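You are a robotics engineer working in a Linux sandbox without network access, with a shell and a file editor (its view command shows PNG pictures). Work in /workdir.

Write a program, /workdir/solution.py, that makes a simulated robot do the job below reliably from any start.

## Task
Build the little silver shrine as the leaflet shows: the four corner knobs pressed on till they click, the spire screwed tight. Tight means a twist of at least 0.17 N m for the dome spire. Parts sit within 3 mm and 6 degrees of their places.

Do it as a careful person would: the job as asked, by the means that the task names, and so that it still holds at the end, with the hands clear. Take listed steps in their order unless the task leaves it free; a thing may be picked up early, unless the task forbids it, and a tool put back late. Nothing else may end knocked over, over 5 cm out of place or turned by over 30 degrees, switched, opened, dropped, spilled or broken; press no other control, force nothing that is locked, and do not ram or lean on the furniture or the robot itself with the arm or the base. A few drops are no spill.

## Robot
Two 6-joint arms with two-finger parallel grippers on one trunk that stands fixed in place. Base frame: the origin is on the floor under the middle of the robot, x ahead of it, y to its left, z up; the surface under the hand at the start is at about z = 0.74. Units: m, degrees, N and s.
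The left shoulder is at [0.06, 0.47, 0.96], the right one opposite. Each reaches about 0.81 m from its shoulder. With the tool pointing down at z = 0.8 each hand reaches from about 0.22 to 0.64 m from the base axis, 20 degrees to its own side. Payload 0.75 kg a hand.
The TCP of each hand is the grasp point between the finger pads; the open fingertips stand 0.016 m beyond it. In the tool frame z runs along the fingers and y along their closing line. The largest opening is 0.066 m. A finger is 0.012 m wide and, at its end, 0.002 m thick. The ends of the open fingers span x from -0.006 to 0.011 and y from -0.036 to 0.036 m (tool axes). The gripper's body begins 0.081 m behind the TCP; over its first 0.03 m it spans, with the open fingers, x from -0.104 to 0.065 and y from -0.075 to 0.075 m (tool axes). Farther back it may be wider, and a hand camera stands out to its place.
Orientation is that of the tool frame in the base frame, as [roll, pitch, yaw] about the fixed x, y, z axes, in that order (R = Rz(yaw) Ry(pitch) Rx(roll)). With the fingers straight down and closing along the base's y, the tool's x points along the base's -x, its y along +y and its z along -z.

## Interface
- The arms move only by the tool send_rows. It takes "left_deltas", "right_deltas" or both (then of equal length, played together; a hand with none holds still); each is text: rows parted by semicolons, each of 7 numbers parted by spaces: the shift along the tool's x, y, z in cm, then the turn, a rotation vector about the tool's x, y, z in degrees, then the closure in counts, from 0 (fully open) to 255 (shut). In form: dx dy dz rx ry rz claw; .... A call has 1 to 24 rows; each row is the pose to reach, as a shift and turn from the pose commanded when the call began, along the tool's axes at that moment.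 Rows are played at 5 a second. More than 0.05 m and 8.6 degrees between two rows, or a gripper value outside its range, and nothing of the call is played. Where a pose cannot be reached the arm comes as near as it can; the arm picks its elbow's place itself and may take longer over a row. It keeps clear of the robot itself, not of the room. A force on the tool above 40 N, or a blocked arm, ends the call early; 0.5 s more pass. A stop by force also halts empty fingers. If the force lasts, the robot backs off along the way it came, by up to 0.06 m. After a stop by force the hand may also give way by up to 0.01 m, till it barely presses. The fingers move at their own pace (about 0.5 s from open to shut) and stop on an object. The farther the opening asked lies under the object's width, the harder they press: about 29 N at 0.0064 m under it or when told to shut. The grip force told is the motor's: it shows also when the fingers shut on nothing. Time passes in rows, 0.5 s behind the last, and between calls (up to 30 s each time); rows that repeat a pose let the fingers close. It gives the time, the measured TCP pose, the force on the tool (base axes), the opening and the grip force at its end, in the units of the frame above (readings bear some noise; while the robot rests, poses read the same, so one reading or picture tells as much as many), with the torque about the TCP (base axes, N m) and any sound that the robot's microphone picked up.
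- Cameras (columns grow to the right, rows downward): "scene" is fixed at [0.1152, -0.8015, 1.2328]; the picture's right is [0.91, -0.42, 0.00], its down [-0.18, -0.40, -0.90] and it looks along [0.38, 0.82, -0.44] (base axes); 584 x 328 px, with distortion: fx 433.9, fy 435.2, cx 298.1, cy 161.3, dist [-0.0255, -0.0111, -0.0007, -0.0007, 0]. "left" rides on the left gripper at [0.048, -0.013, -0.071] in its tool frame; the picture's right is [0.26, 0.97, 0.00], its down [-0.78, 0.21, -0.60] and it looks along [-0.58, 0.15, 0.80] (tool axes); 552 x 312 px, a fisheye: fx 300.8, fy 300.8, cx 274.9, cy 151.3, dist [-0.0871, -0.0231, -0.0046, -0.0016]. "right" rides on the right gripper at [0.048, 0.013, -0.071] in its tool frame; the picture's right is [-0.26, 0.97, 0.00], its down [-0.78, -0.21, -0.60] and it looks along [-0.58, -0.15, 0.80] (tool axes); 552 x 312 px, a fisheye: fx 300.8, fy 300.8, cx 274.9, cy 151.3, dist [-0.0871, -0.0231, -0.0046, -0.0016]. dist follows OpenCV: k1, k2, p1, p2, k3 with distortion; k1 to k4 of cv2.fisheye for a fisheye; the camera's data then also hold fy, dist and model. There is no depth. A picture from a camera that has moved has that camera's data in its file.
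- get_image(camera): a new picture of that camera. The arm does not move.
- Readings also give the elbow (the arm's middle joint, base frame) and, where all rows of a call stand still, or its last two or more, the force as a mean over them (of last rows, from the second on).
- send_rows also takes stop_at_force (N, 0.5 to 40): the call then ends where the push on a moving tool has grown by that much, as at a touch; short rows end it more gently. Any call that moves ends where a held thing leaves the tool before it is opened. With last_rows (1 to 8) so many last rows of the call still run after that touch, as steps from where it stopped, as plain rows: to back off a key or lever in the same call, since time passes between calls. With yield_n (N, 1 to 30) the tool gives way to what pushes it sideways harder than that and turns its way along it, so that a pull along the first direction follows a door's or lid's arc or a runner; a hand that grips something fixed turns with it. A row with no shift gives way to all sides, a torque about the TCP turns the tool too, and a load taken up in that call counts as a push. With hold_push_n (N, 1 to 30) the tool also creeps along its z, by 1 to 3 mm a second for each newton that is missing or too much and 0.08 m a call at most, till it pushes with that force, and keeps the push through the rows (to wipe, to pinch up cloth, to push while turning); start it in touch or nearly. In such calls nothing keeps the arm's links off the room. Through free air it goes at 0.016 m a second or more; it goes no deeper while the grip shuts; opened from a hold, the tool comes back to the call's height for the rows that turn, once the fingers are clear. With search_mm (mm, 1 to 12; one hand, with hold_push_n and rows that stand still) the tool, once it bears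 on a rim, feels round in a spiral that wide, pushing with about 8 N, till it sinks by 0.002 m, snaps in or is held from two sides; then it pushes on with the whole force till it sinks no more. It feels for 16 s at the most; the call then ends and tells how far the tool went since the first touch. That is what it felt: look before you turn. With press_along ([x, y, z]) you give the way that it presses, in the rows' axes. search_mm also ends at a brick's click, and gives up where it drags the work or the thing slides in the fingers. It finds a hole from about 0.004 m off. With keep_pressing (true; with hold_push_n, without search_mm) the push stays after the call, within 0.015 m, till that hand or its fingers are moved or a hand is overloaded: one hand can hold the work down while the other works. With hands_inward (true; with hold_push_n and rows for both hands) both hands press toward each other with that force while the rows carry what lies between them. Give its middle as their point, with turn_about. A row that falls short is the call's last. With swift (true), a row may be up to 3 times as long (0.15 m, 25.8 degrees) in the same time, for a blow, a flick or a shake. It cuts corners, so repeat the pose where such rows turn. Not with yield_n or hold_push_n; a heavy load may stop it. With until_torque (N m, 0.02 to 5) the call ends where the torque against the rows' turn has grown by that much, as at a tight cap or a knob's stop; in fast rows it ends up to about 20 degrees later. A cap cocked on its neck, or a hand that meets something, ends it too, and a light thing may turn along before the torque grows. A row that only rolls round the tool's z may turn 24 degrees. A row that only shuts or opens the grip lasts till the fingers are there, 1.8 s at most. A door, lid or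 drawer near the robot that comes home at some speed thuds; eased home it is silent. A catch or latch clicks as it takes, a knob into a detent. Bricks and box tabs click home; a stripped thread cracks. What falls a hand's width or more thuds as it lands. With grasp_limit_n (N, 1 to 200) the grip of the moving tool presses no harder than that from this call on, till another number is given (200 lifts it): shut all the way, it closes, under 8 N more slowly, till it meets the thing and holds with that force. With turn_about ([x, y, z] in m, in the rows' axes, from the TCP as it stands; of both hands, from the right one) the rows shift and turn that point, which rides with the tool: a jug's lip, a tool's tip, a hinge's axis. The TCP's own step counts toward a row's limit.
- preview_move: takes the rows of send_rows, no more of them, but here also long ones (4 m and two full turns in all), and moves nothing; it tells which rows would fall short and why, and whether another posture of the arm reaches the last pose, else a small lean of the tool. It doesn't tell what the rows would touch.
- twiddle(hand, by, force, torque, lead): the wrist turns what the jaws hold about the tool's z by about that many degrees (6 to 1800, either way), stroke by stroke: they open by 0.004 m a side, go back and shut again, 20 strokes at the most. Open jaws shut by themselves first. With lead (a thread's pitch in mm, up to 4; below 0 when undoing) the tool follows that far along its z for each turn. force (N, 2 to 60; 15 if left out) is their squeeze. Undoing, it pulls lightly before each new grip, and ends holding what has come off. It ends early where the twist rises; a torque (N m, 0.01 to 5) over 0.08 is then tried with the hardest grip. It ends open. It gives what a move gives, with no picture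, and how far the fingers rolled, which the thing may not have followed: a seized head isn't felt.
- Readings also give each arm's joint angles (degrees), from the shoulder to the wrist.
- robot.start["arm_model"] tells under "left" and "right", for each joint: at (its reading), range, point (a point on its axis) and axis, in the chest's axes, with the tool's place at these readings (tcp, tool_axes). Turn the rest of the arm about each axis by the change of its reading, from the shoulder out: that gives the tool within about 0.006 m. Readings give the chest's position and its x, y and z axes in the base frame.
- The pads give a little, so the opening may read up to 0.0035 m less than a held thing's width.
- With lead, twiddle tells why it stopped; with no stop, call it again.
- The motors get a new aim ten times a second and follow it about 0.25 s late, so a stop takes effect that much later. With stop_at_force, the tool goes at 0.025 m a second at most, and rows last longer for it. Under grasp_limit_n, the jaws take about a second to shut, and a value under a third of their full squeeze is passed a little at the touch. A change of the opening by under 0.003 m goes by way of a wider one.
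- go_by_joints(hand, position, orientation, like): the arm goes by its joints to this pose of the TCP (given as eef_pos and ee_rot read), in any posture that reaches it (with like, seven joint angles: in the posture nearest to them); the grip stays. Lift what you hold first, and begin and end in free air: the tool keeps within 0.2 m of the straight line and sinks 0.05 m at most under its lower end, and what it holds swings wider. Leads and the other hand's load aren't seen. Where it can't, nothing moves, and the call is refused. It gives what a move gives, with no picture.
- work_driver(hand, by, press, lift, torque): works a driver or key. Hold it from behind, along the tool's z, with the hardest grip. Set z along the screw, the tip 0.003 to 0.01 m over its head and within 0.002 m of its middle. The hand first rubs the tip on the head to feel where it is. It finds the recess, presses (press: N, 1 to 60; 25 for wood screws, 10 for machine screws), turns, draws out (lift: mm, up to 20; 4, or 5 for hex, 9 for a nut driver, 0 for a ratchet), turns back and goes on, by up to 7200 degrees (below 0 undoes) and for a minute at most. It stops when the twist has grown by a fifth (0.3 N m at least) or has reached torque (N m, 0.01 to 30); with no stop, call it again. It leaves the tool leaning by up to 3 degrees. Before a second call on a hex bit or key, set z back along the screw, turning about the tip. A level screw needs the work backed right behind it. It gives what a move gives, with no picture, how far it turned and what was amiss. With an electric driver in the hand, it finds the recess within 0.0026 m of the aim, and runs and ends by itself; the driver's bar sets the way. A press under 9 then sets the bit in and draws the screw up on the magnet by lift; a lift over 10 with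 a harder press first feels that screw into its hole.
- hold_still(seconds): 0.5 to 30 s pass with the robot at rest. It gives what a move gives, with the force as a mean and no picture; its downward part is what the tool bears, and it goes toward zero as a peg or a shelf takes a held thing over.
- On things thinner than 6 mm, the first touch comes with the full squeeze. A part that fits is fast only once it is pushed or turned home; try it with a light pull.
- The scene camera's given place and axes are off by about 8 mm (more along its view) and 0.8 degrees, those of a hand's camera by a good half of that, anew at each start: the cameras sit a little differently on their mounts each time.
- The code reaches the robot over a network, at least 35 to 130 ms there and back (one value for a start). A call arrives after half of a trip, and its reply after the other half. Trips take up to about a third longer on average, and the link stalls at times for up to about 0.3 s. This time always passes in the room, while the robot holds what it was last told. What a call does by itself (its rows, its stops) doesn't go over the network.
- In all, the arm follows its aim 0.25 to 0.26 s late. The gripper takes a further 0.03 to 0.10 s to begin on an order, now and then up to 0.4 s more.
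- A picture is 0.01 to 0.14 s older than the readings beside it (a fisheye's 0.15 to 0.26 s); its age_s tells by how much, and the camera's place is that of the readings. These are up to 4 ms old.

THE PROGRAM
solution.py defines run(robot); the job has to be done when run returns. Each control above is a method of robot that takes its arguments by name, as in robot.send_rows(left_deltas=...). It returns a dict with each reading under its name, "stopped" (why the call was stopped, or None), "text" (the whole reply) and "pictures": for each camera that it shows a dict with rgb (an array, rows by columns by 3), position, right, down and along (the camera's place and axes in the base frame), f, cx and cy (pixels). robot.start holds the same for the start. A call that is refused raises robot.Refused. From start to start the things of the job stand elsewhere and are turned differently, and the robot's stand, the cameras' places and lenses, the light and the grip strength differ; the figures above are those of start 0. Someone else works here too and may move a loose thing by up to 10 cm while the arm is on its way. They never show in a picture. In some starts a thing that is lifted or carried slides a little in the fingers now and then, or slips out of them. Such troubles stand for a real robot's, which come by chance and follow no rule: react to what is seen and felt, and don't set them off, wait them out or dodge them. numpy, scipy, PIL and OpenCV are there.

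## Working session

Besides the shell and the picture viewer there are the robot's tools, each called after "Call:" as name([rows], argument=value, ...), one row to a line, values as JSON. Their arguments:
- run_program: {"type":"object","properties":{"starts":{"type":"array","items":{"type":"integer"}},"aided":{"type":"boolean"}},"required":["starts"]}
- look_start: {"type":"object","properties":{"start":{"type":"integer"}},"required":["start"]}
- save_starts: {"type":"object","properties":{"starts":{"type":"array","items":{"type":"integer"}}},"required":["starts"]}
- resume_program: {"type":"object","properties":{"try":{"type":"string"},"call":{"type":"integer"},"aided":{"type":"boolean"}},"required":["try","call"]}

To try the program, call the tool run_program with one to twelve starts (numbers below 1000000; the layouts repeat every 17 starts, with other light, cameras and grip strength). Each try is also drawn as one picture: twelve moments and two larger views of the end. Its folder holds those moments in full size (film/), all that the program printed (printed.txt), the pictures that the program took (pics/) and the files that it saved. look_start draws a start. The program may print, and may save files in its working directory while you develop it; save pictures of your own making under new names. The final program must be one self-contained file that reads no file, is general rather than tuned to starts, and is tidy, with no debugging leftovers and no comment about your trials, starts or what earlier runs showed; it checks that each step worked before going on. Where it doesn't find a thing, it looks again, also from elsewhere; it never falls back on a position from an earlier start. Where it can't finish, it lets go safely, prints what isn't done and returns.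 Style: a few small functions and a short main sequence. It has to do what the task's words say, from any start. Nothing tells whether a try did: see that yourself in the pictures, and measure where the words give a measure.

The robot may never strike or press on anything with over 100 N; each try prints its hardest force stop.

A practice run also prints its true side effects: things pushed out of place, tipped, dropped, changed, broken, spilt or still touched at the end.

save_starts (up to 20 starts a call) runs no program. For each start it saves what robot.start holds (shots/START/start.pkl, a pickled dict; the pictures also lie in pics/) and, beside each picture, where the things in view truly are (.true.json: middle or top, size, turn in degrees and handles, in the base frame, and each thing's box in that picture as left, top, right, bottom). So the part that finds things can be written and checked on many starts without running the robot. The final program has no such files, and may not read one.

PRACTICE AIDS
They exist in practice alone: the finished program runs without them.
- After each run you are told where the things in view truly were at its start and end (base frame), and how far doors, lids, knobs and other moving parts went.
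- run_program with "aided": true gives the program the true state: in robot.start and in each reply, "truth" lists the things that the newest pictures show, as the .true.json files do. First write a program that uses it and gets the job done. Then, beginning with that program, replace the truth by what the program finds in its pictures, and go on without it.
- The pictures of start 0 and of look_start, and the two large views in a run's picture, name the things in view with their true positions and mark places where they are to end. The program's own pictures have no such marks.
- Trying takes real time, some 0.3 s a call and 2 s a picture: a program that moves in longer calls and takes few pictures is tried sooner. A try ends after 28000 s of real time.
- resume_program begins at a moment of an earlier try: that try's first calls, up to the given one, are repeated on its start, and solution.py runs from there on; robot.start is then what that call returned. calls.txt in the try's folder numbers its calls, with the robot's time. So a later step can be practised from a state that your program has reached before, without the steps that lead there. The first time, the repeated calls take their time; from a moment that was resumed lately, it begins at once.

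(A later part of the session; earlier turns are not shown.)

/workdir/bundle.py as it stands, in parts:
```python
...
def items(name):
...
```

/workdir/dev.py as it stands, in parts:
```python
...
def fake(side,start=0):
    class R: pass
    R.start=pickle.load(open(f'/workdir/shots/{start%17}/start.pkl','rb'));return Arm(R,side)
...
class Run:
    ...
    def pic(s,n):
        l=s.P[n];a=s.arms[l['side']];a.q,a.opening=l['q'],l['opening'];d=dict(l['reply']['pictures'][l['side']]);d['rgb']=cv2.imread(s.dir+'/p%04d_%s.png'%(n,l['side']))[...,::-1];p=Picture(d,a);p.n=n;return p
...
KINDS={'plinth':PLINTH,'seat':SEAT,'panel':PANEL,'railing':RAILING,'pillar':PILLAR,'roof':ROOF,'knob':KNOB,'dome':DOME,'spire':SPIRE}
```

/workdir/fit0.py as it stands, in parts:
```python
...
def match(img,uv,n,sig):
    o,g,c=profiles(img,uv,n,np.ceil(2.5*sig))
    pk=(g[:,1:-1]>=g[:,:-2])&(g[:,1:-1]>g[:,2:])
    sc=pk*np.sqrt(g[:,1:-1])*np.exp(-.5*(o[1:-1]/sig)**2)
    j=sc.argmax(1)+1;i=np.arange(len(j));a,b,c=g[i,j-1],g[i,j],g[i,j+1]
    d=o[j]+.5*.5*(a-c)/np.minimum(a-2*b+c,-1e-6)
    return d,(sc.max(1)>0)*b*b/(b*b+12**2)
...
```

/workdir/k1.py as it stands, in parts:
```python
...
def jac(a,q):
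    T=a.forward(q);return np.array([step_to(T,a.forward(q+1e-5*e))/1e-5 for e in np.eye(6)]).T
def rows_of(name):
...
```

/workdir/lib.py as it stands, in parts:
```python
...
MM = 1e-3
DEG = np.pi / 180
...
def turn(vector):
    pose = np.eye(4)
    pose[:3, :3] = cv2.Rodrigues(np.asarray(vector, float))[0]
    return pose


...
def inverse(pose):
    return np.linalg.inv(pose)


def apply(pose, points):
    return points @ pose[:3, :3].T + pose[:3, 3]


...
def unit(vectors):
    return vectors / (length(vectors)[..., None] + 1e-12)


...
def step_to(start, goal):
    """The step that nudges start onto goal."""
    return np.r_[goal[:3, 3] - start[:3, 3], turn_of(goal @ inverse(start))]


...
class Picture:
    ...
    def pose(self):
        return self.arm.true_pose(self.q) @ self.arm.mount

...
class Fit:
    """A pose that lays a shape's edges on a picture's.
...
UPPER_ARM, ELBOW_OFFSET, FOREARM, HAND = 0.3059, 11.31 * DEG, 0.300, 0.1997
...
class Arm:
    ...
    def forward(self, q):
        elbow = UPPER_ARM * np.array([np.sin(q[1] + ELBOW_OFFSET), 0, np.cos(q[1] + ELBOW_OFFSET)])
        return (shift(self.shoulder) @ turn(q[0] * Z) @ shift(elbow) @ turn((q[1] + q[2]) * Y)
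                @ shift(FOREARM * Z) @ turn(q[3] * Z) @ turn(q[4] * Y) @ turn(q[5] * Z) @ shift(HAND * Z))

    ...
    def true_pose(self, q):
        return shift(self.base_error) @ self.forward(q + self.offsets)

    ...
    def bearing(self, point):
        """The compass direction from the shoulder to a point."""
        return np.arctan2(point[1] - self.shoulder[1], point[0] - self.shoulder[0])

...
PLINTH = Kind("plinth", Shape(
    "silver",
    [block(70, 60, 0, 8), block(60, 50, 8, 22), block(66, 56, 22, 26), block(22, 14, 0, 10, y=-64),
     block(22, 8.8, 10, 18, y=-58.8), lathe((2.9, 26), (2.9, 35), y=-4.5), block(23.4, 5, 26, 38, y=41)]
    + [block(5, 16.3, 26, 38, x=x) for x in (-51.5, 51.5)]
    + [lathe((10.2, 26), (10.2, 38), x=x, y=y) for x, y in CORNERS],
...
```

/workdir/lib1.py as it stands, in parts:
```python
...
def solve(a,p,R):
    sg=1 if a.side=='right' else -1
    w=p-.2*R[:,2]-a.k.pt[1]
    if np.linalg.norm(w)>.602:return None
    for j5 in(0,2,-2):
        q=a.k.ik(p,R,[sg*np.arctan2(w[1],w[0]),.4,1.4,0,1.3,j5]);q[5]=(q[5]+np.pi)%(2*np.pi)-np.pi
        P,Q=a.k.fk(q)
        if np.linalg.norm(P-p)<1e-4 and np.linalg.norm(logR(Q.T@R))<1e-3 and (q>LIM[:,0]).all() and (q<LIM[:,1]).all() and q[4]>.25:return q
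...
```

```bash
cd /workdir; export OMP_NUM_THREADS=1; cat > k2.py <<'E'
from k1 import *
for name in sys.argv[1:]:
    a=Run(name).arms['right'];D=[d for d in rows_of(name) if d['h']=='right'];print(name,len(D))
    Js=[jac(a,d['q']) for d in D];F=np.array([d['W'] for d in D]);L=np.array([d['lag'] for d in D])
    def model(p):
        out=[]
        for J,l,d in zip(Js,L,D):
            tau=p[:6]*(l-p[6:12]*DEG);Jw=J*np.r_[1,1,1,p[12],p[12],p[12]][:,None]
            w=np.linalg.solve(Jw@Jw.T+p[13]**2*np.eye(6),Jw@tau);out.append(w*np.r_[1,1,1,p[12],p[12],p[12]])
        return np.array(out)
    p0=np.r_[80,80,80,20,20,10,0,1,.4,0,0,0,.1,.01]
    f=least_squares(lambda p:((model(p)-F)[:,:3]).ravel(),p0,loss='soft_l1',x_scale=np.r_[[10]*6,[.1]*6,.1,.01],max_nfev=40);print(f.x,np.median(abs(f.fun.reshape(-1,3)),0)*1.5)
    R=model(f.x)-F
    for d,r in list(zip(D,R))[60:100]:
        if name==sys.argv[1]:print(d['n'],d['nr'],'lag',d['lag']/DEG,'W',d['W'],'res',r[:3])
E
python3 k2.py 009_start8 009_start11 009_start5
```

```text
009_start8 151
[ 69.43  80.86 202.12  69.73 204.24 -25.93  -0.24   0.12   0.33   0.37  -0.52  -0.6    0.    -0.  ] [2.09 1.65 1.68]
113 3 lag [-0.08  2.86  0.5  -0.13  0.08  0.17] W [-1.4   0.2  -5.2   0.05 -0.18 -0.05] res [ 3.76 -0.12 -0.21]
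114 4 lag [-0.04  2.77  0.5  -0.08  0.11  0.2 ] W [ 2.2   0.   -4.6  -0.03 -0.02  0.  ] res [-0.01  0.17 -0.14]
116 21 lag [-0.17  0.21  0.19  0.11 -0.18 -0.22] W [ 1.    2.5   2.5  -0.09  0.12 -0.02] res [-0.66 -2.38 -1.12]
118 3 lag [ 0.    0.34  0.27 -0.21  0.23 -0.03] W [-2.   -1.4   2.4  -0.15  0.1  -0.01] res [ 0.86 -0.09  0.5 ]
119 3 lag [-0.03  0.3   0.37 -0.05  0.03 -0.18] W [ 0.9   2.3   2.4  -0.13  0.08  0.05] res [-2.38 -4.   -0.35]
120 1 lag [-0.03  0.3   0.44 -0.05 -0.03 -0.07] W [ 1.    2.1   1.2  -0.17  0.14  0.02] res [-2.73 -4.13  0.54]
122 3 lag [ 0.01  0.33  0.49 -0.12 -0.35  0.37] W [-1.9  -2.7   1.1   0.12 -0.06  0.  ] res [ 0.79  1.15 -0.93]
123 5 lag [-0.09  0.15  0.3  -0.36 -0.13  0.37] W [ 1.2   0.8   3.   -0.21  0.11  0.03] res [-1.47 -2.01 -1.28]
124 3 lag [-0.13 -0.32  0.22 -0.29  0.26  0.3 ] W [ 3.    0.9  16.   -0.27  0.33  0.04] res [ -4.39  -3.36 -11.1 ]
126 3 lag [-0.15 -1.32  0.14 -0.41  0.98  0.24] W [-1.8  -4.5  24.1  -0.41  0.35  0.03] res [ -2.32  -1.13 -12.88]
127 3 lag [-0.25 -2.15  0.37 -0.45  1.03  0.16] W [-4.7  -8.7  25.5  -0.45  0.37  0.05] res [ -2.22  -0.31 -11.51]
128 3 lag [ 0.01  1.19  0.55 -0.07  0.09 -0.05] W [-3.3  -4.4  -0.5   0.09 -0.08  0.01] res [1.87 2.81 0.35]
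129 3 lag [-0.06  1.19  0.57  0.15 -0.31 -0.24] W [ 3.1   2.    0.1  -0.11  0.05  0.  ] res [-3.8  -2.65 -2.12]
130 3 lag [-0.03  2.77  0.83  0.09 -0.2  -0.17] W [ 0.1   0.9  -5.1   0.11 -0.13 -0.01] res [-0.45 -1.19 -0.87]
131 5 lag [-0.07  2.87  0.53  0.15  0.02 -0.21] W [-0.3  -0.1  -4.4   0.08 -0.14  0.04] res [ 1.74  1.73 -0.62]
133 18 lag [-0.1   0.61  0.57 -0.17  0.3   0.1 ] W [-13.1  -10.3    1.5   -0.19   0.08   0.06] res [5.56 3.08 0.45]
135 1 lag [ 0.07  0.23  0.69  0.02 -0.3  -0.08] W [-4.2  -3.    2.1  -0.02  0.    0.01] res [-0.54 -0.7  -1.45]
136 3 lag [ 0.    0.16  0.8  -0.12 -0.36 -0.14] W [ 2.8   3.    2.3  -0.15  0.15  0.04] res [-8.21 -7.37 -1.39]
137 3 lag [-0.01  0.32  0.83 -0.48  0.05  0.12] W [-12.3   -8.7    2.3    0.02  -0.06   0.02] res [3.99 1.23 0.12]
138 3 lag [-0.02  0.49  0.65 -0.25  0.08 -0.17] W [-14.4  -10.8    1.9    0.02  -0.19  -0.04] res [7.77 4.82 0.1 ]
139 3 lag [-0.02  0.36  0.94 -0.13 -0.29 -0.01] W [-11.4   -8.3    2.1    0.04  -0.12  -0.04] res [ 4.74  2.77 -1.23]
140 2 lag [-0.17  0.37  1.03  0.17 -0.31 -0.25] W [-15.5  -10.6    1.2    0.1   -0.11  -0.09] res [ 8.3   4.51 -0.31]
141 4 lag [-0.17  0.35  1.05  0.01 -0.34 -0.17] W [-7.5  -5.8   1.8   0.06 -0.03 -0.04] res [ 0.37 -0.28 -1.  ]
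142 3 lag [-0.02  3.71  0.47 -0.3  -0.69 -0.09] W [ 5.9   4.8  -9.1   0.32 -0.36 -0.06] res [ 1.33  1.52 -0.57]
143 4 lag [-0.02  3.13  1.1  -0.18 -0.46 -0.  ] W [-0.5  -0.8  -5.2   0.12 -0.12  0.  ] res [-0.48  0.23 -1.65]
145 24 lag [-0.15  2.9  -0.26  0.18  0.48  0.32] W [ 8.6   7.9   0.5  -0.04  0.08 -0.04] res [-1.7  -1.93 -1.68]
146 24 lag [-0.18  0.05  0.13  0.64 -0.06 -0.81] W [ 1.    1.8   3.3  -0.1   0.07 -0.11] res [-1.28 -0.97 -0.88]
148 4 lag [ 0.06  0.12  0.06  0.07  0.17 -0.06] W [ 0.6   1.2   2.8  -0.16  0.07 -0.07] res [-0.34 -0.    0.25]
149 3 lag [-0.04  0.15  0.1   0.26 -0.04 -0.32] W [ 1.    1.5   1.9  -0.19  0.01 -0.06] res [-0.5  -0.28  0.08]
150 1 lag [-0.09  0.16  0.1   0.45 -0.04 -0.52] W [ 0.5   0.7   2.   -0.18  0.05 -0.05] res [-0.14  0.57 -0.04]
152 6 lag [-0.03 -0.08 -0.02  0.51  0.27 -0.5 ] W [ 1.1   1.1   3.5  -0.17  0.1  -0.13] res [-0.98  0.41  0.5 ]
153 4 lag [ 0.12 -0.58 -0.08  0.37  0.78 -0.23] W [-7.2  -3.9  17.1  -0.28  0.18 -0.2 ] res [ 5.77  4.5  -8.96]
155 3 lag [ 0.11 -1.54  0.02  0.09  0.97  0.01] W [-10.6   -6.8   24.3   -0.42   0.03  -0.28] res [  6.69   4.8  -11.65]
375 3 lag [ 0.02  1.3   0.47 -0.05 -0.1   0.04] W [ 3.5   4.7   0.5  -0.1   0.12 -0.07] res [-4.37 -5.26 -1.67]
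376 3 lag [ 0.02  2.96  0.83 -0.16 -0.17  0.39] W [-0.4   0.2  -4.7   0.11 -0.13  0.07] res [-0.04 -0.84 -1.03]
377 5 lag [ 0.02  3.1   0.46 -0.18  0.01  0.24] W [ 1.1   1.8  -3.5   0.06 -0.11  0.02] res [ 0.41  0.16 -1.34]
379 17 lag [ 0.23 -0.31  0.08  0.01  0.14 -0.02] W [ 0.9   0.6   4.4   0.    0.2  -0.01] res [-2.52 -0.06  6.82]
381 0 lag [-0.03  1.29  0.52 -0.14  0.01  0.09] W [ 1.4   0.4  -4.7  -0.02  0.17 -0.05] res [-1.42 -1.17  3.36]
382 3 lag [ 0.14  1.38  0.45 -0.22 -0.05  0.44] W [ 0.7  -1.3  -6.2   0.03 -0.02  0.  ] res [0.33 1.1  3.57]
383 3 lag [ 0.11  1.34  0.79 -0.14 -0.27  0.43] W [ 0.5  -0.4  -5.9  -0.01 -0.16  0.02] res [-1.05 -0.1   0.89]
009_start11 224
[ 63.6   91.29 186.37  32.54 161.55 -89.21  -0.33   0.81   0.35   0.06  -0.14  -1.47   0.07   0.14] [1.71 1.47 1.41]
009_start5 311
[   44.86   113.01   240.46    65.43   275.59 -4486.42     0.29     1.36     0.08    -0.59     0.33    -0.35     0.01     0.26] [1.88 1.46 1.77]
```

```bash
cd /workdir; export OMP_NUM_THREADS=1; cat > k3.py <<'E'
from k1 import *
U6=np.array([MM]*3+[DEG]*3)
for name in sys.argv[1:]:
    r=Run(name);last=None;F=None;held=None
    for l in r.L:
        if l['call']=='tag':
            if l['name']=='shrine':last=l
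            if l['name']=='held':held=l
            if l['name']=='checkpoint':last=None;parts=l['state']['parts']
            continue
        if l['call']=='get_image':
            if last is not None and last['kind']=='plinth' and F[2]>9 and l['n']>last['pic']:
                p=r.pic(l['n']);a=r.arms['right'];K={k.name:k for k in KINDS.values()}
                h=Fit(p,K[held['kind']].shape,held['pose'],np.array([2,1,2,2,3,2])*U6,camera=a.mount)
                sc=[(K[k].shape,P) for k,P,pl in parts if pl is not None and k!='plinth']+[(K[held['kind']].shape,a.true_pose(p.q)@h.pose)]
                f=Fit(p,PLINTH.shape,last['pose'],np.array([4,4,4,1,1,1])*U6,reach=12,screens=sc)
                be=a.bearing(last['pose'][:3,3]);R=turn(-be*Z)[:3,:3];s=step_to(last['pose'],f.pose)
                tip=a.true_pose(p.q)[:3,3];d=apply(f.pose@inverse(last['pose']),tip)-tip
                print(name,l['n'],held['kind'][-6:],'F',R@F,'%.2f %.2f'%(f.score,f.seen),'shift at tip (rad,tan,z)',R@d/MM,R@s[3:]/DEG,'held',step_to(held['pose'],h.pose)/U6)
        else:F=np.array(l['reply']['right_contact_force'])
E
python3 k3.py 009_start9 009_start8 009_start11 009_start5 009_start7 009_start10 009_start13 009_start16
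```

```text
009_start9 74 s seat F [-10.68   0.34  14.6 ] 0.45 0.42 shift at tip (rad,tan,z) [ 1.1  -0.25 -0.18] [ 0.02 -0.01 -0.52] held [ 0.23  0.23 -0.1  -0.35  1.44  0.1 ]
009_start8 99  panel F [-8.34 -0.17 11.7 ] 0.59 0.20 shift at tip (rad,tan,z) [-0.2   0.55  1.24] [-0.59 -0.14 -0.01] held [-0.34 -0.06 -0.03 -0.43  0.1  -0.05]
009_start8 125 ailing F [ 2.79 -1.43 16.  ] 0.72 0.35 shift at tip (rad,tan,z) [ 0.28  0.12 -0.25] [-0.4  -0.28 -0.04] held [ 0.01 -0.07 -0.03 -0.02  0.09 -0.08]
009_start8 154 ailing F [-7.89  2.18 17.1 ] 0.70 0.32 shift at tip (rad,tan,z) [-0.37  0.11 -0.29] [ 0.29  0.43 -0.07] held [-0.55 -0.18 -0.14 -0.   -0.53  0.1 ]
009_start8 218 pillar F [ 0.92 -0.19 12.1 ] 0.76 0.25 shift at tip (rad,tan,z) [0.26 1.04 1.23] [-0.78  0.12 -0.02] held [ 0.1  -0.11  0.24  0.11  0.15 -0.15]
009_start8 250 pillar F [-1.14  0.4  12.8 ] 0.68 0.23 shift at tip (rad,tan,z) [-1.98 -0.77  1.78] [ 0.12 -1.24  0.47] held [ 2.63 -0.52 -0.    0.23  2.64 -0.09]
009_start11 106  panel F [-4.72 -0.98 11.6 ] 0.74 0.31 shift at tip (rad,tan,z) [-0.39  0.41  0.21] [-0.24 -0.03 -0.12] held [ 0.12 -0.04  0.    0.08  0.09 -0.05]
009_start11 139 ailing F [ 2.05 -0.33 12.9 ] 0.71 0.30 shift at tip (rad,tan,z) [ 0.04 -0.85 -0.9 ] [ 0.05  0.61 -0.2 ] held [-0.18 -0.13 -0.18 -0.24  0.51 -0.01]
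009_start11 239 pillar F [ 2.2  -0.61  9.5 ] 0.67 0.48 shift at tip (rad,tan,z) [-0.17  1.45  0.71] [-1.   -0.16  0.  ] held [ 1.47 -0.05 -0.38  0.01  0.99 -0.04]
009_start5 85  panel F [-0.63  1.09 18.5 ] 0.68 0.34 shift at tip (rad,tan,z) [ 0.27 -0.17 -0.3 ] [-0.06  0.13  0.05] held [ 0.14  0.01  0.12  0.35 -0.54 -0.24]
009_start5 117 ailing F [-3.34 -0.91 13.1 ] 0.66 0.40 shift at tip (rad,tan,z) [ 0.28 -0.38  1.06] [0.23 0.2  0.09] held [-0.2  -0.01 -0.01 -0.13  0.56 -0.21]
009_start5 149 ailing F [-0.96  0.58 11.2 ] 0.66 0.33 shift at tip (rad,tan,z) [-0.02  0.02  0.05] [-0.08  0.05 -0.08] held [-0.47  0.07  0.41  0.19 -0.22 -0.26]
009_start5 314 roof F [-1.97 -0.26 10.3 ] 0.00 0.00 shift at tip (rad,tan,z) [-0.  0.  0.] [ 0. -0.  0.] held [ 0.07  0.02 -0.1   0.1   0.61  0.08]
009_start7 111  panel F [-6.6   0.96 19.3 ] 0.67 0.35 shift at tip (rad,tan,z) [-0.25  0.19 -0.13] [-0.18 -0.19  0.22] held [ 0.39 -0.03  0.2   0.54 -0.91 -0.32]
009_start7 136 ailing F [-6.08 -3.88 22.6 ] 0.67 0.41 shift at tip (rad,tan,z) [ 0.83 -0.21  0.8 ] [ 0.35  0.56 -0.02] held [ 0.13  0.08 -0.02 -0.51 -0.35  0.58]
009_start7 196 pillar F [-1.31 -0.38 16.2 ] 0.62 0.32 shift at tip (rad,tan,z) [ 1.17 -0.06  1.23] [0.36 0.49 0.01] held [ 3.46 -0.02 -0.4  -0.05  3.12  0.02]
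009_start7 225 pillar F [ 2.01 -0.67 11.9 ] 0.54 0.24 shift at tip (rad,tan,z) [1.07 0.36 0.32] [-0.08  0.54 -0.15] held [ 1.22 -0.3  -0.46  0.15  0.73  0.14]
009_start7 254 pillar F [ 0.57  0.57 20.8 ] 0.56 0.37 shift at tip (rad,tan,z) [-0.09 -0.5  -0.67] [ 0.25 -0.04 -0.07] held [ 0.62 -0.16 -0.04 -0.22 -0.14  0.03]
009_start7 287 pillar F [-0.59 -0.43 15.6 ] 0.50 0.22 shift at tip (rad,tan,z) [-0.18  0.05  0.16] [-0.13 -0.07 -0.08] held [ 0.39 -1.56  0.56  0.57  0.54  0.05]
009_start7 321 r knob F [-0.12 -0.8  11.8 ] 0.71 0.49 shift at tip (rad,tan,z) [-0.1  -0.93  0.17] [ 0.33 -0.05  0.07] held [ 0.58 -0.05 -0.8  -0.23  1.09 -0.02]
009_start10 103  panel F [-0.57  0.14 16.5 ] 0.78 0.32 shift at tip (rad,tan,z) [-1.62 -0.73 -1.17] [-0.07 -0.8   0.27] held [-0.18  0.16  0.02 -0.51 -0.15  1.01]
009_start10 131 ailing F [-5.16  0.64 24.1 ] 0.72 0.28 shift at tip (rad,tan,z) [ 0.31 -0.02 -0.01] [-0.15  0.24 -0.09] held [-0.07  0.06  0.04  0.14 -0.04  0.39]
009_start10 313 roof F [ 1.41  3.25 12.3 ] 0.00 0.00 shift at tip (rad,tan,z) [-0.  0.  0.] [-0.  0. -0.] held [ 0.08 -0.06 -0.1   0.09  0.4   0.01]
009_start13 88  panel F [ 3.03  0.29 16.9 ] 0.73 0.46 shift at tip (rad,tan,z) [0.98 0.6  0.14] [-0.26  0.33 -0.28] held [-0.53  0.02  0.02 -0.02 -0.02 -0.33]
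009_start13 116 ailing F [ 0.44 -0.25 20.7 ] 0.63 0.32 shift at tip (rad,tan,z) [ 0.32 -0.29  0.25] [ 0.32  0.32 -0.24] held [ 0.54 -0.03  0.08  0.34  0.24  0.28]
009_start13 144 ailing F [12.4   3.97 17.5 ] 0.62 0.36 shift at tip (rad,tan,z) [-0.81 -0.46  0.3 ] [ 0.66 -0.55  0.39] held [ 0.71  0.02  0.35 -0.03  3.36  0.23]
009_start13 253 pillar F [4.51 0.34 9.2 ] 0.75 0.23 shift at tip (rad,tan,z) [-0.32 -0.74 -0.06] [ 0.2  -0.3  -0.02] held [-0.52 -0.26  2.16  0.15  0.66  0.18]
009_start13 310 roof F [ 5.12 -2.03 13.3 ] 0.00 0.00 shift at tip (rad,tan,z) [0. 0. 0.] [ 0. -0. -0.] held [ 0.29 -0.06  0.3  -0.07  1.49  0.32]
009_start16 71 s seat F [-2.   0.3 11.7] 0.49 0.26 shift at tip (rad,tan,z) [ 0.8   0.28 -0.89] [-0.97  0.85  0.13] held [-1.09  0.5  -0.2  -0.61 -2.39  0.43]
009_start16 79 s seat F [4.29 5.95 9.5 ] 0.31 0.50 shift at tip (rad,tan,z) [-0.6  -1.7   0.37] [ 0.66 -0.71 -0.24] held [ 0.34  0.15  0.09  0.12  0.   -0.12]
009_start16 170 ailing F [-3.92  1.45 18.4 ] 0.56 0.31 shift at tip (rad,tan,z) [ 0.2  -0.26  0.56] [ 0.77 -0.25 -0.21] held [ 0.01  0.01  0.12 -0.01  0.06  0.03]
```

```bash
cd /workdir; for s in 5 10 11 7; do echo --- $s; grep -A19 -E '== corner knob' runs/009_start$s/dev.txt | grep -E "==|down|home|truth|heard|press|resync|search" | cut -c1-150; done | head -120
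```

```text
--- 5
[321] == corner knob cost 8.3 lean 0 width 16 t 448.5
[344]   down [ 1.37 -0.05  0.94] [-0.1 -0.3  4. ] depth 10.5
[345]   truth ([0.345, -0.139, 0.896], -134.0, 1, [0.882, 0.91])
[346]    #346 send_rows None ['heard: snap']
[346]   pressed [ 2.77  4.07 -3.5 ] [-1.8 -0.3 24.9] ['heard: snap']
[347]    #347 go_by_joints None ['heard: pop']
[347]   resync [ 2.48  3.97 -3.09] [-1.2 -2.2 -0.5]
[348]    #348 send_rows None ['heard: snap']
[349]    #349 send_rows None ['heard: pop']
[351]   end truth ([0.344, -0.138, 0.896], -147.0, 0, [0.882, 0.909]) wanted [0.3463, -0.1377, 0.8955]
[351] == corner knob cost 9.2 lean 0 width 16 t 504.4
[374]   down [1.25 0.3  0.12] [2.2 0.8 2.9] depth 10.5
[375]   truth ([0.438, -0.135, 0.896], -29.0, 1, [0.883, 0.91])
[376]    #376 send_rows None ['heard: snap']
[376]   pressed [ 4.3   4.23 -5.22] [ 1.2  2.8 24.8] ['heard: snap']
[377]    #377 go_by_joints None ['heard: pop']
[377]   resync [ 3.77  4.12 -4.43] [-5.6 -4.8 -1. ]
[381]   end truth ([0.438, -0.135, 0.896], -45.0, 0, [0.882, 0.909]) wanted [0.4402, -0.1346, 0.8956]
[381] == corner knob cost 13.7 lean 0 width 16 t 551.4
[386] == corner knob cost 13.6 lean 0 width 16 t 564.7
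[391] == dome cost 4.7 lean 0 width 57 t 575.6
[413]   down [-1.11  0.09 39.38] [3.  0.2 2.9] depth 49.0
[414]   home [ 0.69  0.69 -0.33] [ 0.9  0.5 13.9]
[415]   truth ([0.391, -0.172, 0.915], 148.0, 0, [0.896, 0.934])
[416]   own press [ 2.05  1.71 -0.34] [ 1.  -0.1 22.1] [-0.11 -1.18 -0.7  -0.    0.84 -0.25]
[417]   own press [ 4.72  4.06 -2.75] [ 1.5  1.1 29.6] [-0.1  -1.94 -1.04 -0.03  0.73 -0.33]
--- 10
[319] == corner knob cost 6.9 lean 0 width 16 t 441.1
[341]   down [0.45 0.58 3.69] [1.1 0.1 3.7] depth 10.5
[342]    #342 send_rows None ['heard: snap']
[342]   home [ 1.15  1.21 -1.07] [ 1.  -0.7 17.1]
[343]   truth ([0.316, -0.235, 0.895], 117.0, 1, [0.881, 0.908])
[344]   pressed [ 3.22  2.64 -5.33] [-3.3 -5.9 27.4] []
[345]    #345 go_by_joints None ['heard: pop']
[345]   resync [ 3.26  2.4  -4.52] [-1.5 -0.8  0.4]
[349]   end truth ([0.315, -0.237, 0.895], 117.0, 0, [0.881, 0.908]) wanted [0.3169, -0.2397, 0.8962]
[349] == corner knob cost 6.9 lean 0 width 16 t 488.6
[369]   down [0.34 0.69 2.54] [0.9 1.5 4.5] depth 10.5
[370]   home [2.55 3.74 1.82] [ 2.1  3.2 16.8]
[371]   truth ([0.294, -0.135, 0.899], -138.0, 2, [0.885, 0.913])
[372]   pressed [4.69 6.98 1.28] [ 2.3  5.1 24.5] []
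[373]   resync [4.73 6.93 2.17] [-0.4 -1.4  1.8]
[377]   end truth ([0.293, -0.133, 0.895], -137.0, 0, [0.881, 0.908]) wanted [0.2948, -0.1413, 0.8973]
[377] == corner knob cost 6.9 lean 0 width 16 t 532.8
[394]   down [2.84 0.77 7.77] [ 1.3  0.5 12.3] depth 10.5
[395]   search [-2.42 -2.01  6.95] [ 3.8  3.4 11.6] ['the right tool went since the first touch: [-0.0051, -0.0029, -0.0006]']
[396]   resync [-2.17 -2.02  7.35] [-0.1 -1.2 -0.9]
[397]   home [1.94 1.43 6.71] [ 1.7  0.5 16.6]
[398]   truth ([0.386, -0.216, 0.904], -78.0, 4, [0.89, 0.918])
[399]   pressed [ 3.17  3.37 -4.76] [ 1.4  2.1 25. ] []
[400]   resync [ 3.08  3.61 -4.17] [-2.9 -2.3 -1. ]
[404]   end truth ([0.37, -0.213, 0.888], -121.0, 104, [0.874, 0.902]) wanted [0.3867, -0.2229, 0.8975]
[404] == corner knob cost 7.4 lean 8 width 16 t 587.5
[425]   down [0.29 0.99 2.47] [0.6 2.1 2.7] depth 10.5
[426]    #426 send_rows None ['heard: snap']
[426]   home [ 1.57  1.07 -0.92] [ 3.2  2.9 13.3]
[427]   truth ([0.367, -0.13, 0.895], -108.0, 0, [0.881, 0.908])
[428]   pressed [ 3.92  3.97 -6.47] [ 0.1  1.4 25.9] []
[429]   resync [ 3.26  3.83 -5.97] [-3.9 -5.7 -0.7]
[430]    #430 send_rows None ['heard: pop']
[433]   end truth ([0.367, -0.129, 0.896], -109.0, 0, [0.882, 0.909]) wanted [0.3673, -0.134, 0.8951]
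[433] == dome cost 4.8 lean 0 width 57 t 627.1
--- 11
[357] == corner knob cost 6.9 lean 0 width 16 t 510.3
[375]   down [ 0.78 -0.23  0.63] [-0.1 -0.2  4. ] depth 10.5
[376]   truth ([0.435, -0.185, 0.896], -24.0, 1, [0.882, 0.909])
[377]    #377 send_rows None ['heard: snap']
[377]   pressed [ 6.47  5.21 -3.14] [ 2.   3.1 23.9] ['heard: snap']
[378]    #378 go_by_joints None ['heard: pop']
[378]   resync [ 6.5   5.74 -2.55] [-0.6 -0.8  2.5]
[382]   end truth ([0.434, -0.186, 0.894], -34.0, 0, [0.881, 0.908]) wanted [0.4332, -0.1846, 0.8956]
[382] == corner knob cost 7.0 lean 0 width 16 t 552.8
[400]   down [0.14 0.76 1.75] [0.5 1.2 3.6] depth 10.5
[401]   truth ([0.342, -0.196, 0.897], -71.0, 1, [0.883, 0.911])
[402]   pressed [ 2.89  2.77 -1.85] [-2.  -2.9 20.9] []
[403]   resync [ 2.69  2.98 -1.35] [-1.8 -1.3 -0.8]
[404]    #404 send_rows None ['heard: snap']
[405]    #405 send_rows None ['heard: pop']
[407]   end truth ([0.341, -0.197, 0.896], -82.0, 0, [0.882, 0.909]) wanted [0.3411, -0.1967, 0.8961]
[407] == corner knob cost 6.8 lean 0 width 16 t 591.7
[427]   down [0.12 0.02 0.87] [0.6 0.8 2.3] depth 10.5
[428]   truth ([0.425, -0.112, 0.896], -37.0, 0, [0.883, 0.91])
[429]    #429 send_rows None ['heard: thud']
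[429]   pressed [  1.1    1.08 -50.67] [1.1 2.6 4.5] ['heard: thud']
[430]   resync [  1.1    0.89 -50.57] [-4.4 -4.3 -1.6]
[434]   end truth ([0.473, -0.139, 0.759], -160.0, 104, [0.747, 0.771]) wanted [0.4241, -0.111, 0.8953]
[434] == corner knob cost 7.7 lean 0 width 16 t 631.8
[452]   down [-0.84  0.42  1.14] [-0.9 -0.4  2.8] depth 10.5
[453]   truth ([0.331, -0.123, 0.896], -128.0, 0, [0.883, 0.91])
[454]    #454 send_rows None ['heard: snap']
[454]   pressed [ 4.42  4.54 -2.75] [ 0.1 -0.1 23. ] ['heard: snap']
[455]    #455 go_by_joints None ['heard: pop']
[455]   resync [ 4.22  4.64 -2.35] [-1.6 -1.7  1.7]
[459]   end truth ([0.332, -0.123, 0.895], -129.0, 0, [0.881, 0.908]) wanted [0.3308, -0.1223, 0.8949]
[462] == spire cost 10.2 lean 0 width 25 t 674.0
--- 7
[301] == corner knob cost 5.3 lean 0 width 16 t 416.6
[319]   down [1.   0.51 2.06] [1.1 0.7 3.9] depth 10.5
[320]    #320 send_rows None ['heard: snap']
[320]   home [ 2.36  1.93 -1.28] [ 0.4 -0.7 11.8]
[321]   truth ([0.318, -0.199, 0.895], -80.0, 1, [0.881, 0.908])
[322]   pressed [ 5.25  3.92 -9.68] [ 0.5 -0.5 29. ] []
[323]    #323 go_by_joints None ['heard: pop']
[323]   resync [ 5.5   3.82 -9.18] [-2.3 -3.6 -2.4]
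[327]   end truth ([0.317, -0.198, 0.893], -92.0, 1, [0.88, 0.907]) wanted [0.3188, -0.204, 0.8982]
[327] == corner knob cost 5.3 lean 0 width 16 t 453.8
[346]   down [-0.12  0.96  1.25] [0.7 0.9 3.8] depth 10.5
[347]   truth ([0.408, -0.18, 0.896], -124.0, 1, [0.882, 0.909])
[348]    #348 send_rows None ['heard: snap']
[348]   pressed [ 3.86  4.59 -7.63] [ 0.6 -1.5 26.9] ['heard: snap']
[349]    #349 go_by_joints None ['heard: pop']
[349]   resync [ 3.77  4.19 -6.82] [-4.8 -3.3 -2.7]
[353]   end truth ([0.409, -0.179, 0.896], -109.0, 0, [0.882, 0.909]) wanted [0.4106, -0.185, 0.8968]
[353] == corner knob cost 5.5 lean 0 width 16 t 489.3
[372]   down [0.09 0.7  3.5 ] [0.5 0.2 2.7] depth 10.5
[373]   home [-0.35  0.56 -4.2 ] [1.3 1.5 2.6]
[374]   truth ([0.33, -0.271, 0.889], 13.0, 1, [0.876, 0.903])
[375]   pressed [ -1.02   1.4  -64.14] [1.4 0.  2.9] []
[376]   resync [ -0.95   1.36 -63.94] [-3.1 -1.8 -2.6]
```

```bash
cd /workdir; export OMP_NUM_THREADS=1; sed -n 12,22p runs/009_start13/dev.txt | cut -c1-220; python3 -c "
from dev import *
r=Run('009_start13')
for l in r.L:
    if l.get('n') in range(56,72) and l['call']!='tag':
        R=l['reply'];print(l['n'],l['call'],R.get('time_s'),R.get('right_eef_pos'),R.get('right_gripper_width'),R.get('right_grasp_force'),R.get('right_contact_force'),R.get('stopped'),[(t['centre'],t['tilt']) for t in R.get('truth',[]) if 'seat' in t['name']])
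" | cut -c1-260; grep -h "held" runs/009_start*/dev.txt | grep -v left | awk '{print}' | python3 -c "
import sys,re
prev=None
for l in sys.stdin:
    m=re.match(r'\[(\d+)\]\s+held (\S+) (\S+) \[([^\]]*)\]',l)
    if not m: continue
    n=int(m[1]);v=[float(x) for x in m[4].split()]
    if prev is not None and 0<n-prev<5 and (max(map(abs,v[:3]))>0.8 or float(m[2])<.3):print(l.rstrip()[:150])
    prev=n
"
```

```text
[54] [ 1.12 -0.17 -0.23 -1.73  1.98  0.74] [0.1  0.66 4.35]
[54] plinth [ 412.02 -165.37  752.      0.      0.     86.  ] [ 416.89 -162.58  751.73   -0.04    0.04   86.54]
[54] == lotus seat cost 0.5 lean 8 width 42 t 53.7
[56]   seen 0.81 1.00 [ 0.1   1.24  0.68  0.29 -0.38  0.02] ([0.434, -0.02, 0.762], 162.0, 0, [0.752, 0.772])
[62]   ease [-0.88 -0.66  0.46] [-0.2   0.58 -3.75] [1.44 0.12 0.95]
[63]   shut 40.5 [3.4 4.8 0. ] [ 1.75  0.26  1.55 -0.22 -0.59  0.38]
[65]    #65 send_rows stopped in row 4 (right hand): the held thing left the tool; the commanded pose is now the measured one []
[65] TROUBLE lotus seat Trouble('dropped')
[68] == arched panel cost 0.2 lean 0 width 4 t 122.8
[70]   seen 0.69 1.00 [ 0.44  1.23  0.27 -0.07  0.35  0.73] ([0.515, -0.29, 0.796], -90.0, 0, [0.753, 0.84])
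[76]   ease [-1.13 -0.67  1.92] [0.06 0.3  0.06] [ 0.32  0.42 -1.25]
56 get_image None None None None None None [([0.434, -0.02, 0.762], 0)]
57 send_rows 108.3 [0.4372, -0.0217, 0.797] 0.057 0.0 [2.3, 2.2, 2.4] None [([0.434, -0.02, 0.762], 0)]
58 send_rows 109.6 [0.4365, -0.0211, 0.7719] 0.057 0.0 [2.4, 3.3, 2.1] None [([0.434, -0.02, 0.762], 0)]
59 send_rows 110.8 [0.4353, -0.0215, 0.7674] 0.0569 0.0 [-2.0, -3.3, 4.4] None [([0.434, -0.02, 0.762], 0)]
60 send_rows 112.1 [0.4369, -0.0199, 0.7676] 0.0572 0.0 [-3.6, -4.1, 1.8] None [([0.434, -0.02, 0.762], 0)]
61 send_rows 113.3 [0.437, -0.0199, 0.7676] 0.0572 0.1 [-0.5, -2.0, 3.6] None [([0.434, -0.02, 0.762], 0)]
62 send_rows 114.5 [0.4387, -0.0203, 0.7724] 0.0572 0.1 [1.5, 0.9, -3.6] None [([0.434, -0.02, 0.762], 0)]
63 send_rows 116.2 [0.4391, -0.0202, 0.773] 0.0405 32.5 [3.4, 4.8, 0.0] None [([0.436, -0.021, 0.763], 0)]
64 send_rows 117.4 [0.4383, -0.021, 0.782] 0.0405 33.2 [-0.9, -1.1, -5.2] None [([0.435, -0.022, 0.772], 1)]
65 send_rows 119.5 [0.4398, -0.0194, 0.8183] 0.0001 25.3 [4.7, 7.1, 0.9] stopped in row 4 (right hand): the held thing left the tool; the commanded pose is now the measured one [([0.435, -0.02, 0.762], 0)]
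66 go_by_joints 120.3 [0.4397, -0.0194, 0.8182] 0.0001 26.1 [1.4, 1.9, 0.2] None [([0.435, -0.02, 0.762], 0)]
67 send_rows 121.6 [0.4407, -0.0185, 0.8206] 0.0098 0.1 [-9.4, -9.6, -1.2] None [([0.435, -0.02, 0.762], 0)]
68 send_rows 122.8 [0.4403, -0.0194, 0.8645] 0.0098 0.1 [-1.6, -1.5, -4.7] None [([0.435, -0.02, 0.762], 0)]
69 send_rows 125.5 [0.5173, -0.2893, 0.865] 0.0203 0.0 [11.6, 5.3, -1.7] None [([0.435, -0.02, 0.762], 0)]
70 get_image None None None None None None [([0.435, -0.02, 0.762], 0)]
71 send_rows 126.6 [0.5161, -0.2887, 0.8444] 0.0203 0.0 [1.6, 0.9, 3.7] None [([0.435, -0.02, 0.762], 0)]
[123]   held 0.26 0.38 [-0.03  0.6   0.49  0.11 -0.28  0.67] pt [ 3.68  0.26 12.52] open 2.3
[302]   held 0.65 0.63 [1.6  0.06 2.19 0.23 0.02 0.46] pt [ 6.15  0.04 11.46] open 51.6
[418]   held 0.16 0.59 [ 0.87  0.34  0.9   0.02 -0.47  0.02] pt [ 5.25  0.07 16.63] open 14.4
[160]   held 0.78 0.77 [-2.41  0.11 -1.21  0.08 -3.48 -0.59] pt [ 2.35 -0.03  9.45] open 42.9
[105]   held 0.29 0.37 [ 0.42  0.16  0.17 -0.    0.21  0.24] pt [ 2.09 -0.21 11.46] open 2.5
[136]   held 0.48 0.76 [-1.37  0.11 -0.55  0.12 -3.1  -0.8 ] pt [4.61 0.05 9.48] open 42.9
[65]   held 0.14 0.82 [ 0.71  0.18  0.12 -0.01 -0.67  0.04] pt [ 3.17  0.18 13.53] open 41.2
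[133]   held 0.25 0.36 [ 0.55 -0.24 -0.08 -0.06  0.05 -0.29] pt [ 2.09 -0.27 12.11] open 2.3
[314]   held 0.34 0.58 [-1.75 -0.71  0.65 -0.22 -4.05 -0.53] pt [ 2.76 -0.64 10.82] open 49.7
[403]   held 0.53 0.84 [ 0.3   0.    1.    0.09  0.2  -0.03] pt [ 4.19 -0.02 11.29] open 55.9
[129]   held 0.26 0.44 [-0.35 -0.04 -0.16 -0.04  0.08  0.21] pt [ 5.69 -0.31 14.92] open 2.5
[158]   held 0.61 0.86 [-1.19  0.06 -0.62  0.05 -1.83 -0.32] pt [-5.23  0.09 16.88] open 43.0
[217]   held 0.63 0.50 [ 0.56  0.13  0.91 -0.12 -0.31  0.  ] pt [ 6.31 -0.35 12.05] open 13.4
[117]   held 0.07 0.35 [-0.09 -0.03 -0.03  0.02  0.04 -0.02] pt [ 2.56 -0.34 11.41] open 2.2
```

```bash
cd /workdir; export OMP_NUM_THREADS=1; cat > k4.py <<'E'
from k1 import *
D=[]
for s in (5,7,8,9,10,11,13,16):
    for d in rows_of('009_start%d'%s):
        d['s']=s
        if d['h']=='right' and abs(d['W'][2])<7.5 and d['n']<290:D.append(d)
a=fake('right')
q=np.array([d['q'] for d in D]);lag=np.array([d['lag'] for d in D])/DEG;dq=np.array([d['dq'] for d in D])/DEG;da=np.array([d['daim'] for d in D])/DEG;S=np.array([d['s'] for d in D]);nr=np.array([d['nr'] for d in D])
def levers(q):
    T=a.forward(q);u=unit((T[:3,3]-a.shoulder)*[1,1,0]);w=T[:3,3]-HAND*T[:3,2]
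    u=np.array([np.cos(q[0]),np.sin(q[0]),0])
    return UPPER_ARM*np.sin(q[1]+ELBOW_OFFSET),FOREARM*np.sin(q[1]+q[2]),HAND*T[:3,2]@u
Lv=np.array([levers(x) for x in q])
for j in range(6):
    for sg in(1,-1):
        m=(dq[:,j]*sg>.6)&(nr<9)&(nr>0)
        A=np.c_[np.ones(m.sum()),Lv[m]-Lv.mean(0)];f=least_squares(lambda p:A@p-lag[m,j],np.zeros(4),loss='soft_l1',f_scale=.15)
        print(j,sg,m.sum(),f.x,'res %.2f'%(1.5*np.median(abs(f.fun))),'by start',np.array([-np.median(f.fun[S[m]==s]) for s in (5,7,8,9,10,11,13,16)]))
print(Lv.mean(0),Lv.std(0))
r=Run('009_start9');l=r.P[56];print(l['reply'].keys(),{k:v for k,v in l['reply']['pictures']['right'].items()})
E
python3 k4.py
```

```text
0 1 14 [-0.12 -0.25  2.3   2.03] res 0.10 by start [ 0.21 -0.11 -0.02   nan -0.09 -0.01 -0.05   nan]
0 -1 26 [ 0.09 -0.45  1.94 -0.51] res 0.12 by start [ 0.14 -0.05 -0.23 -0.01  0.03  0.11 -0.09  0.04]
1 1 195 [ 0.23  1.65  1.46 -0.21] res 0.15 by start [ 0.05  0.03 -0.14 -0.11  0.03  0.09  0.   -0.01]
1 -1 179 [2.46 5.26 1.63 2.43] res 0.18 by start [-0.12 -0.02  0.01  0.13 -0.04 -0.13 -0.02  0.16]
2 1 141 [ 0.    0.85  1.06 -1.06] res 0.26 by start [ 0.13  0.12  0.2  -0.12 -0.08 -0.23 -0.05  0.06]
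2 -1 196 [ 0.75 -0.7   1.26  0.48] res 0.22 by start [ 0.03 -0.14 -0.08 -0.02  0.01 -0.08 -0.01  0.06]
3 1 39 [-0.05  0.34 -2.71  1.19] res 0.16 by start [ 0.05 -0.15  0.01 -0.02  0.01 -0.02 -0.11  0.08]
3 -1 44 [ 0.14 -0.63  0.34  0.83] res 0.25 by start [-0.02  0.05 -0.05  0.1   0.1   0.04 -0.   -0.21]
4 1 220 [-0.23  0.26  0.77  1.77] res 0.25 by start [-0.05 -0.09  0.01  0.09  0.04 -0.02  0.07 -0.14]
4 -1 229 [ 0.18 -0.23 -0.38  2.89] res 0.26 by start [-0.07 -0.08 -0.16  0.08  0.03  0.09  0.1  -0.1 ]
5 1 72 [-0.1   0.52 -0.87 -0.98] res 0.24 by start [ 0.02  0.1   0.01 -0.02 -0.11 -0.12 -0.02  0.11]
5 -1 79 [ 0.08 -0.19  2.62 -1.87] res 0.21 by start [ 0.11  0.01 -0.17 -0.01  0.02  0.03 -0.17  0.06]
[0.18 0.26 0.01] [0.09 0.03 0.03]
dict_keys(['stopped', 'text', 'taken', 'truth', 'pictures']) {'position': array([0.33, 0.07, 0.85]), 'right': array([-0.59,  0.8 ,  0.13]), 'down': array([0.42, 0.16, 0.9 ]), 'along': array([ 0.69,  0.58, -0.43]), 'f': 300.8, 'cx': 274.9, 'cy': 151.3, 'fy': 300.8, 'dist': array([-0.09, -0.02, -0.  , -0.  ]), 'model': 'fisheye', 'age_s': 0.197}
numpy/_core/fromnumeric.py:3860: RuntimeWarning: Mean of empty slice.
  return _methods._mean(a, axis=axis, dtype=dtype,
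numpy/_core/_methods.py:144: RuntimeWarning: invalid value encountered in scalar divide
  ret = ret.dtype.type(ret / rcount)
```

```bash
cd /workdir; export OMP_NUM_THREADS=1; cat > k5.py <<'E'
from k1 import *
D=[]
for s in (5,7,8,9,10,11,13,16):
    for d in rows_of('009_start%d'%s):
        d['s']=s
        if d['h']=='right' and abs(d['W'][2])<7.5 and d['n']<290:D.append(d)
q=np.array([d['q'] for d in D]);lag=np.array([d['lag'] for d in D])/DEG;dq=np.array([d['dq'] for d in D])/DEG;da=np.array([d['daim'] for d in D])/DEG;nr=np.array([d['nr'] for d in D])
m=(abs(da[:,:3]).max(1)<.02)&(nr==3)
print(m.sum())
for j in (3,4):
    print('joint',j);k=np.flatnonzero(m&(abs(da[:,j])>.01));k=k[np.argsort(abs(lag[k,j]-dq[k,j]))]
    sg=np.sign(dq[k,j]-lag[k,j])
    for i,s in list(zip(k,sg))[::6]:print('  pull %.2f  moved %.2f  left %.2f   daim %.2f  others'%(s*(dq[i,j]-lag[i,j]),s*dq[i,j],-s*lag[i,j],s*da[i,j]),dq[i])
    k=np.flatnonzero(m&(abs(da[:,j])<.01));print(' unmoved aim: dq',np.percentile(abs(dq[k,j]),[30,50,70,90]))
print(np.percentile(abs(dq[m][:,:3]),[30,50,70,90],axis=0))
E
python3 k5.py
```

```text
278
joint 3
  pull 0.02  moved -0.03  left 0.05   daim 0.01  others [-0.    0.02 -0.09  0.03  0.06 -0.04]
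  pull 0.26  moved 0.14  left 0.12   daim 0.34  others [ 0.05  0.09 -0.1  -0.14 -0.33  0.36]
  pull 0.26  moved -0.06  left 0.33   daim 0.29  others [ 0.05  0.11  0.04 -0.06  0.3   0.09]
  pull 0.27  moved 0.15  left 0.12   daim 0.49  others [ 0.    0.29 -0.09 -0.15 -0.49  0.08]
  pull 0.28  moved 0.13  left 0.15   daim 0.18  others [ 0.03  0.25  0.23 -0.13 -0.87  0.62]
  pull 0.30  moved -0.05  left 0.35   daim 0.28  others [-0.03  0.07 -0.08  0.05  0.1  -0.04]
  pull 0.31  moved -0.04  left 0.35   daim 0.32  others [ 0.03  0.02  0.02 -0.04  0.11 -0.24]
  pull 0.34  moved 0.55  left -0.21   daim 0.36  others [-0.16  0.15 -0.12  0.55 -0.83 -0.22]
  pull 0.34  moved -0.00  left 0.34   daim 0.43  others [-0.01  0.01  0.1   0.   -0.11 -0.1 ]
  pull 0.36  moved 0.52  left -0.16   daim 0.20  others [ 0.02 -0.03  0.59 -0.52 -1.    0.11]
  pull 0.37  moved 0.39  left -0.02   daim 0.38  others [ 0.    0.04  0.18 -0.39  0.23  0.13]
  pull 0.39  moved 0.09  left 0.30   daim 0.23  others [-0.05  0.08 -0.05  0.09  0.1  -0.09]
  pull 0.42  moved 0.38  left 0.04   daim 0.45  others [ 0.01 -0.01  0.13 -0.38 -0.16  0.22]
  pull 0.44  moved 0.61  left -0.18   daim 0.50  others [ 0.07  0.1  -0.11 -0.61  0.23  0.47]
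  pull 0.46  moved 0.42  left 0.04   daim 0.20  others [-0.05  0.02  0.07 -0.42  0.55  0.21]
  pull 0.48  moved 0.10  left 0.38   daim 0.43  others [-0.    0.    0.04 -0.1   0.01  0.35]
  pull 0.51  moved 0.49  left 0.02   daim 0.14  others [ 0.04  0.1   0.22 -0.49 -0.74  0.66]
  pull 0.52  moved 0.50  left 0.02   daim 0.50  others [ 0.01  0.11  0.3  -0.5  -0.05  0.76]
  pull 0.54  moved 0.35  left 0.19   daim 0.61  others [-0.01  0.03  0.12  0.35 -0.08  0.02]
  pull 0.55  moved 0.28  left 0.28   daim 0.26  others [ 0.03  0.01 -0.13  0.28  0.6   0.01]
  pull 0.60  moved 0.70  left -0.11   daim 0.48  others [ 0.03 -0.01  0.47 -0.7  -0.65  0.43]
  pull 0.64  moved 0.72  left -0.08   daim 0.20  others [ 0.31  0.2   0.11 -0.72 -0.5   0.65]
  pull 0.72  moved 0.31  left 0.41   daim 0.21  others [-0.13  0.21 -0.05  0.31 -0.26 -0.66]
  pull 0.81  moved 1.06  left -0.26   daim 0.88  others [-0.11  0.03  0.04  1.06 -0.21 -1.34]
  pull 1.51  moved 0.99  left 0.52   daim 0.72  others [-0.03 -0.05  0.07 -0.99  0.02  0.5 ]
 unmoved aim: dq [0.02 0.06 0.11 0.25]
joint 4
  pull 0.32  moved -0.01  left 0.33   daim 0.37  others [ 0.01  0.16  0.01 -0.54 -0.01  0.56]
  pull 0.33  moved 0.01  left 0.33   daim 0.58  others [-0.    0.    0.04 -0.1   0.01  0.35]
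  pull 0.34  moved 0.31  left 0.03   daim 0.53  others [-0.03  0.02 -0.04 -0.02 -0.31  0.06]
  pull 0.37  moved 0.09  left 0.28   daim 0.37  others [ 0.04  0.01  0.08 -0.3  -0.09  0.81]
  pull 0.38  moved 0.30  left 0.08   daim 0.58  others [ 0.05  0.11  0.04 -0.06  0.3   0.09]
  pull 0.38  moved 0.05  left 0.34   daim 0.29  others [-0.    0.01  0.04  0.   -0.05 -0.01]
  pull 0.39  moved 0.26  left 0.13   daim 0.64  others [-0.13  0.21 -0.05  0.31 -0.26 -0.66]
  pull 0.40  moved -0.02  left 0.41   daim 0.77  others [-0.    0.14 -0.    0.39  0.02  0.07]
  pull 0.41  moved -0.06  left 0.46   daim 0.47  others [-0.   -0.02  0.15  0.29 -0.06 -0.64]
  pull 0.43  moved 0.12  left 0.31   daim 0.37  others [-0.09  0.09  0.08  0.15  0.12 -0.2 ]
  pull 0.44  moved 0.28  left 0.16   daim 0.10  others [-0.   -0.01  0.03  0.17 -0.28 -0.6 ]
  pull 0.46  moved 0.69  left -0.23   daim 0.79  others [ 0.   -0.02  0.07  0.24 -0.69 -0.03]
  pull 0.47  moved 0.13  left 0.34   daim 0.13  others [-0.01 -0.06  0.16  0.31 -0.13 -0.58]
  pull 0.49  moved 0.35  left 0.14   daim 0.30  others [-0.02  0.06  0.04  0.4  -0.35 -0.  ]
  pull 0.51  moved 0.07  left 0.44   daim 0.27  others [-0.03  0.04 -0.09  0.41  0.07 -0.03]
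  pull 0.52  moved 0.00  left 0.52   daim 0.26  others [-0.08  0.1  -0.01  0.46 -0.   -0.52]
  pull 0.54  moved 0.13  left 0.41   daim 0.38  others [-0.01  0.02 -0.   -0.02 -0.13 -0.1 ]
  pull 0.55  moved 0.29  left 0.26   daim 0.15  others [-0.01  0.03  0.06  0.56 -0.29 -0.35]
  pull 0.57  moved 0.11  left 0.46   daim 0.47  others [ 0.02 -0.01  0.04  0.11 -0.11  0.06]
  pull 0.58  moved 0.07  left 0.51   daim 0.59  others [ 0.02  0.02  0.06 -0.01 -0.07 -0.18]
  pull 0.59  moved 0.13  left 0.47   daim 0.48  others [-0.02 -0.    0.04 -0.27 -0.13 -0.06]
  pull 0.61  moved 0.36  left 0.25   daim 0.20  others [ 0.02  0.01  0.04  0.18 -0.36  0.08]
  pull 0.64  moved 0.54  left 0.10   daim 0.55  others [ 0.01  0.02  0.04  0.    0.54 -0.29]
  pull 0.67  moved 0.44  left 0.22   daim 1.04  others [-0.24  0.04  0.18 -0.49  0.44  1.02]
  pull 0.68  moved 0.37  left 0.32   daim 0.36  others [ 0.11  0.1   0.09 -0.08 -0.37  0.25]
  pull 0.70  moved 0.94  left -0.24   daim 0.23  others [ 0.02  0.01  0.28 -0.35 -0.94 -0.08]
  pull 0.74  moved 0.51  left 0.23   daim 0.20  others [-0.03  0.05 -0.05  0.04 -0.51 -0.13]
  pull 0.77  moved 0.81  left -0.04   daim 0.39  others [-0.04  0.07  0.14  0.21 -0.81 -0.25]
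  pull 0.81  moved 0.41  left 0.40   daim 0.41  others [-0.13  0.27 -0.28 -0.11  0.41  0.01]
  pull 0.90  moved 0.55  left 0.35   daim 0.34  others [ 0.03  0.07  0.08 -0.03 -0.55  0.03]
  pull 0.94  moved 0.56  left 0.38   daim 1.14  others [ 0.04  0.01 -0.07 -0.6   0.56  0.21]
  pull 1.00  moved 0.89  left 0.11   daim 0.43  others [-0.03  0.06  0.41  0.39 -0.89 -0.01]
  pull 1.07  moved 1.26  left -0.19   daim 0.96  others [-0.03  0.05 -0.02  0.17 -1.26 -0.02]
  pull 1.37  moved 1.03  left 0.34   daim 1.27  others [ 0.1   0.1   0.11 -0.66 -1.03  0.7 ]
 unmoved aim: dq [0.06 0.08 0.13 0.32]
[[0.01 0.02 0.04]
 [0.02 0.04 0.06]
 [0.04 0.06 0.11]
 [0.09 0.14 0.23]]
```

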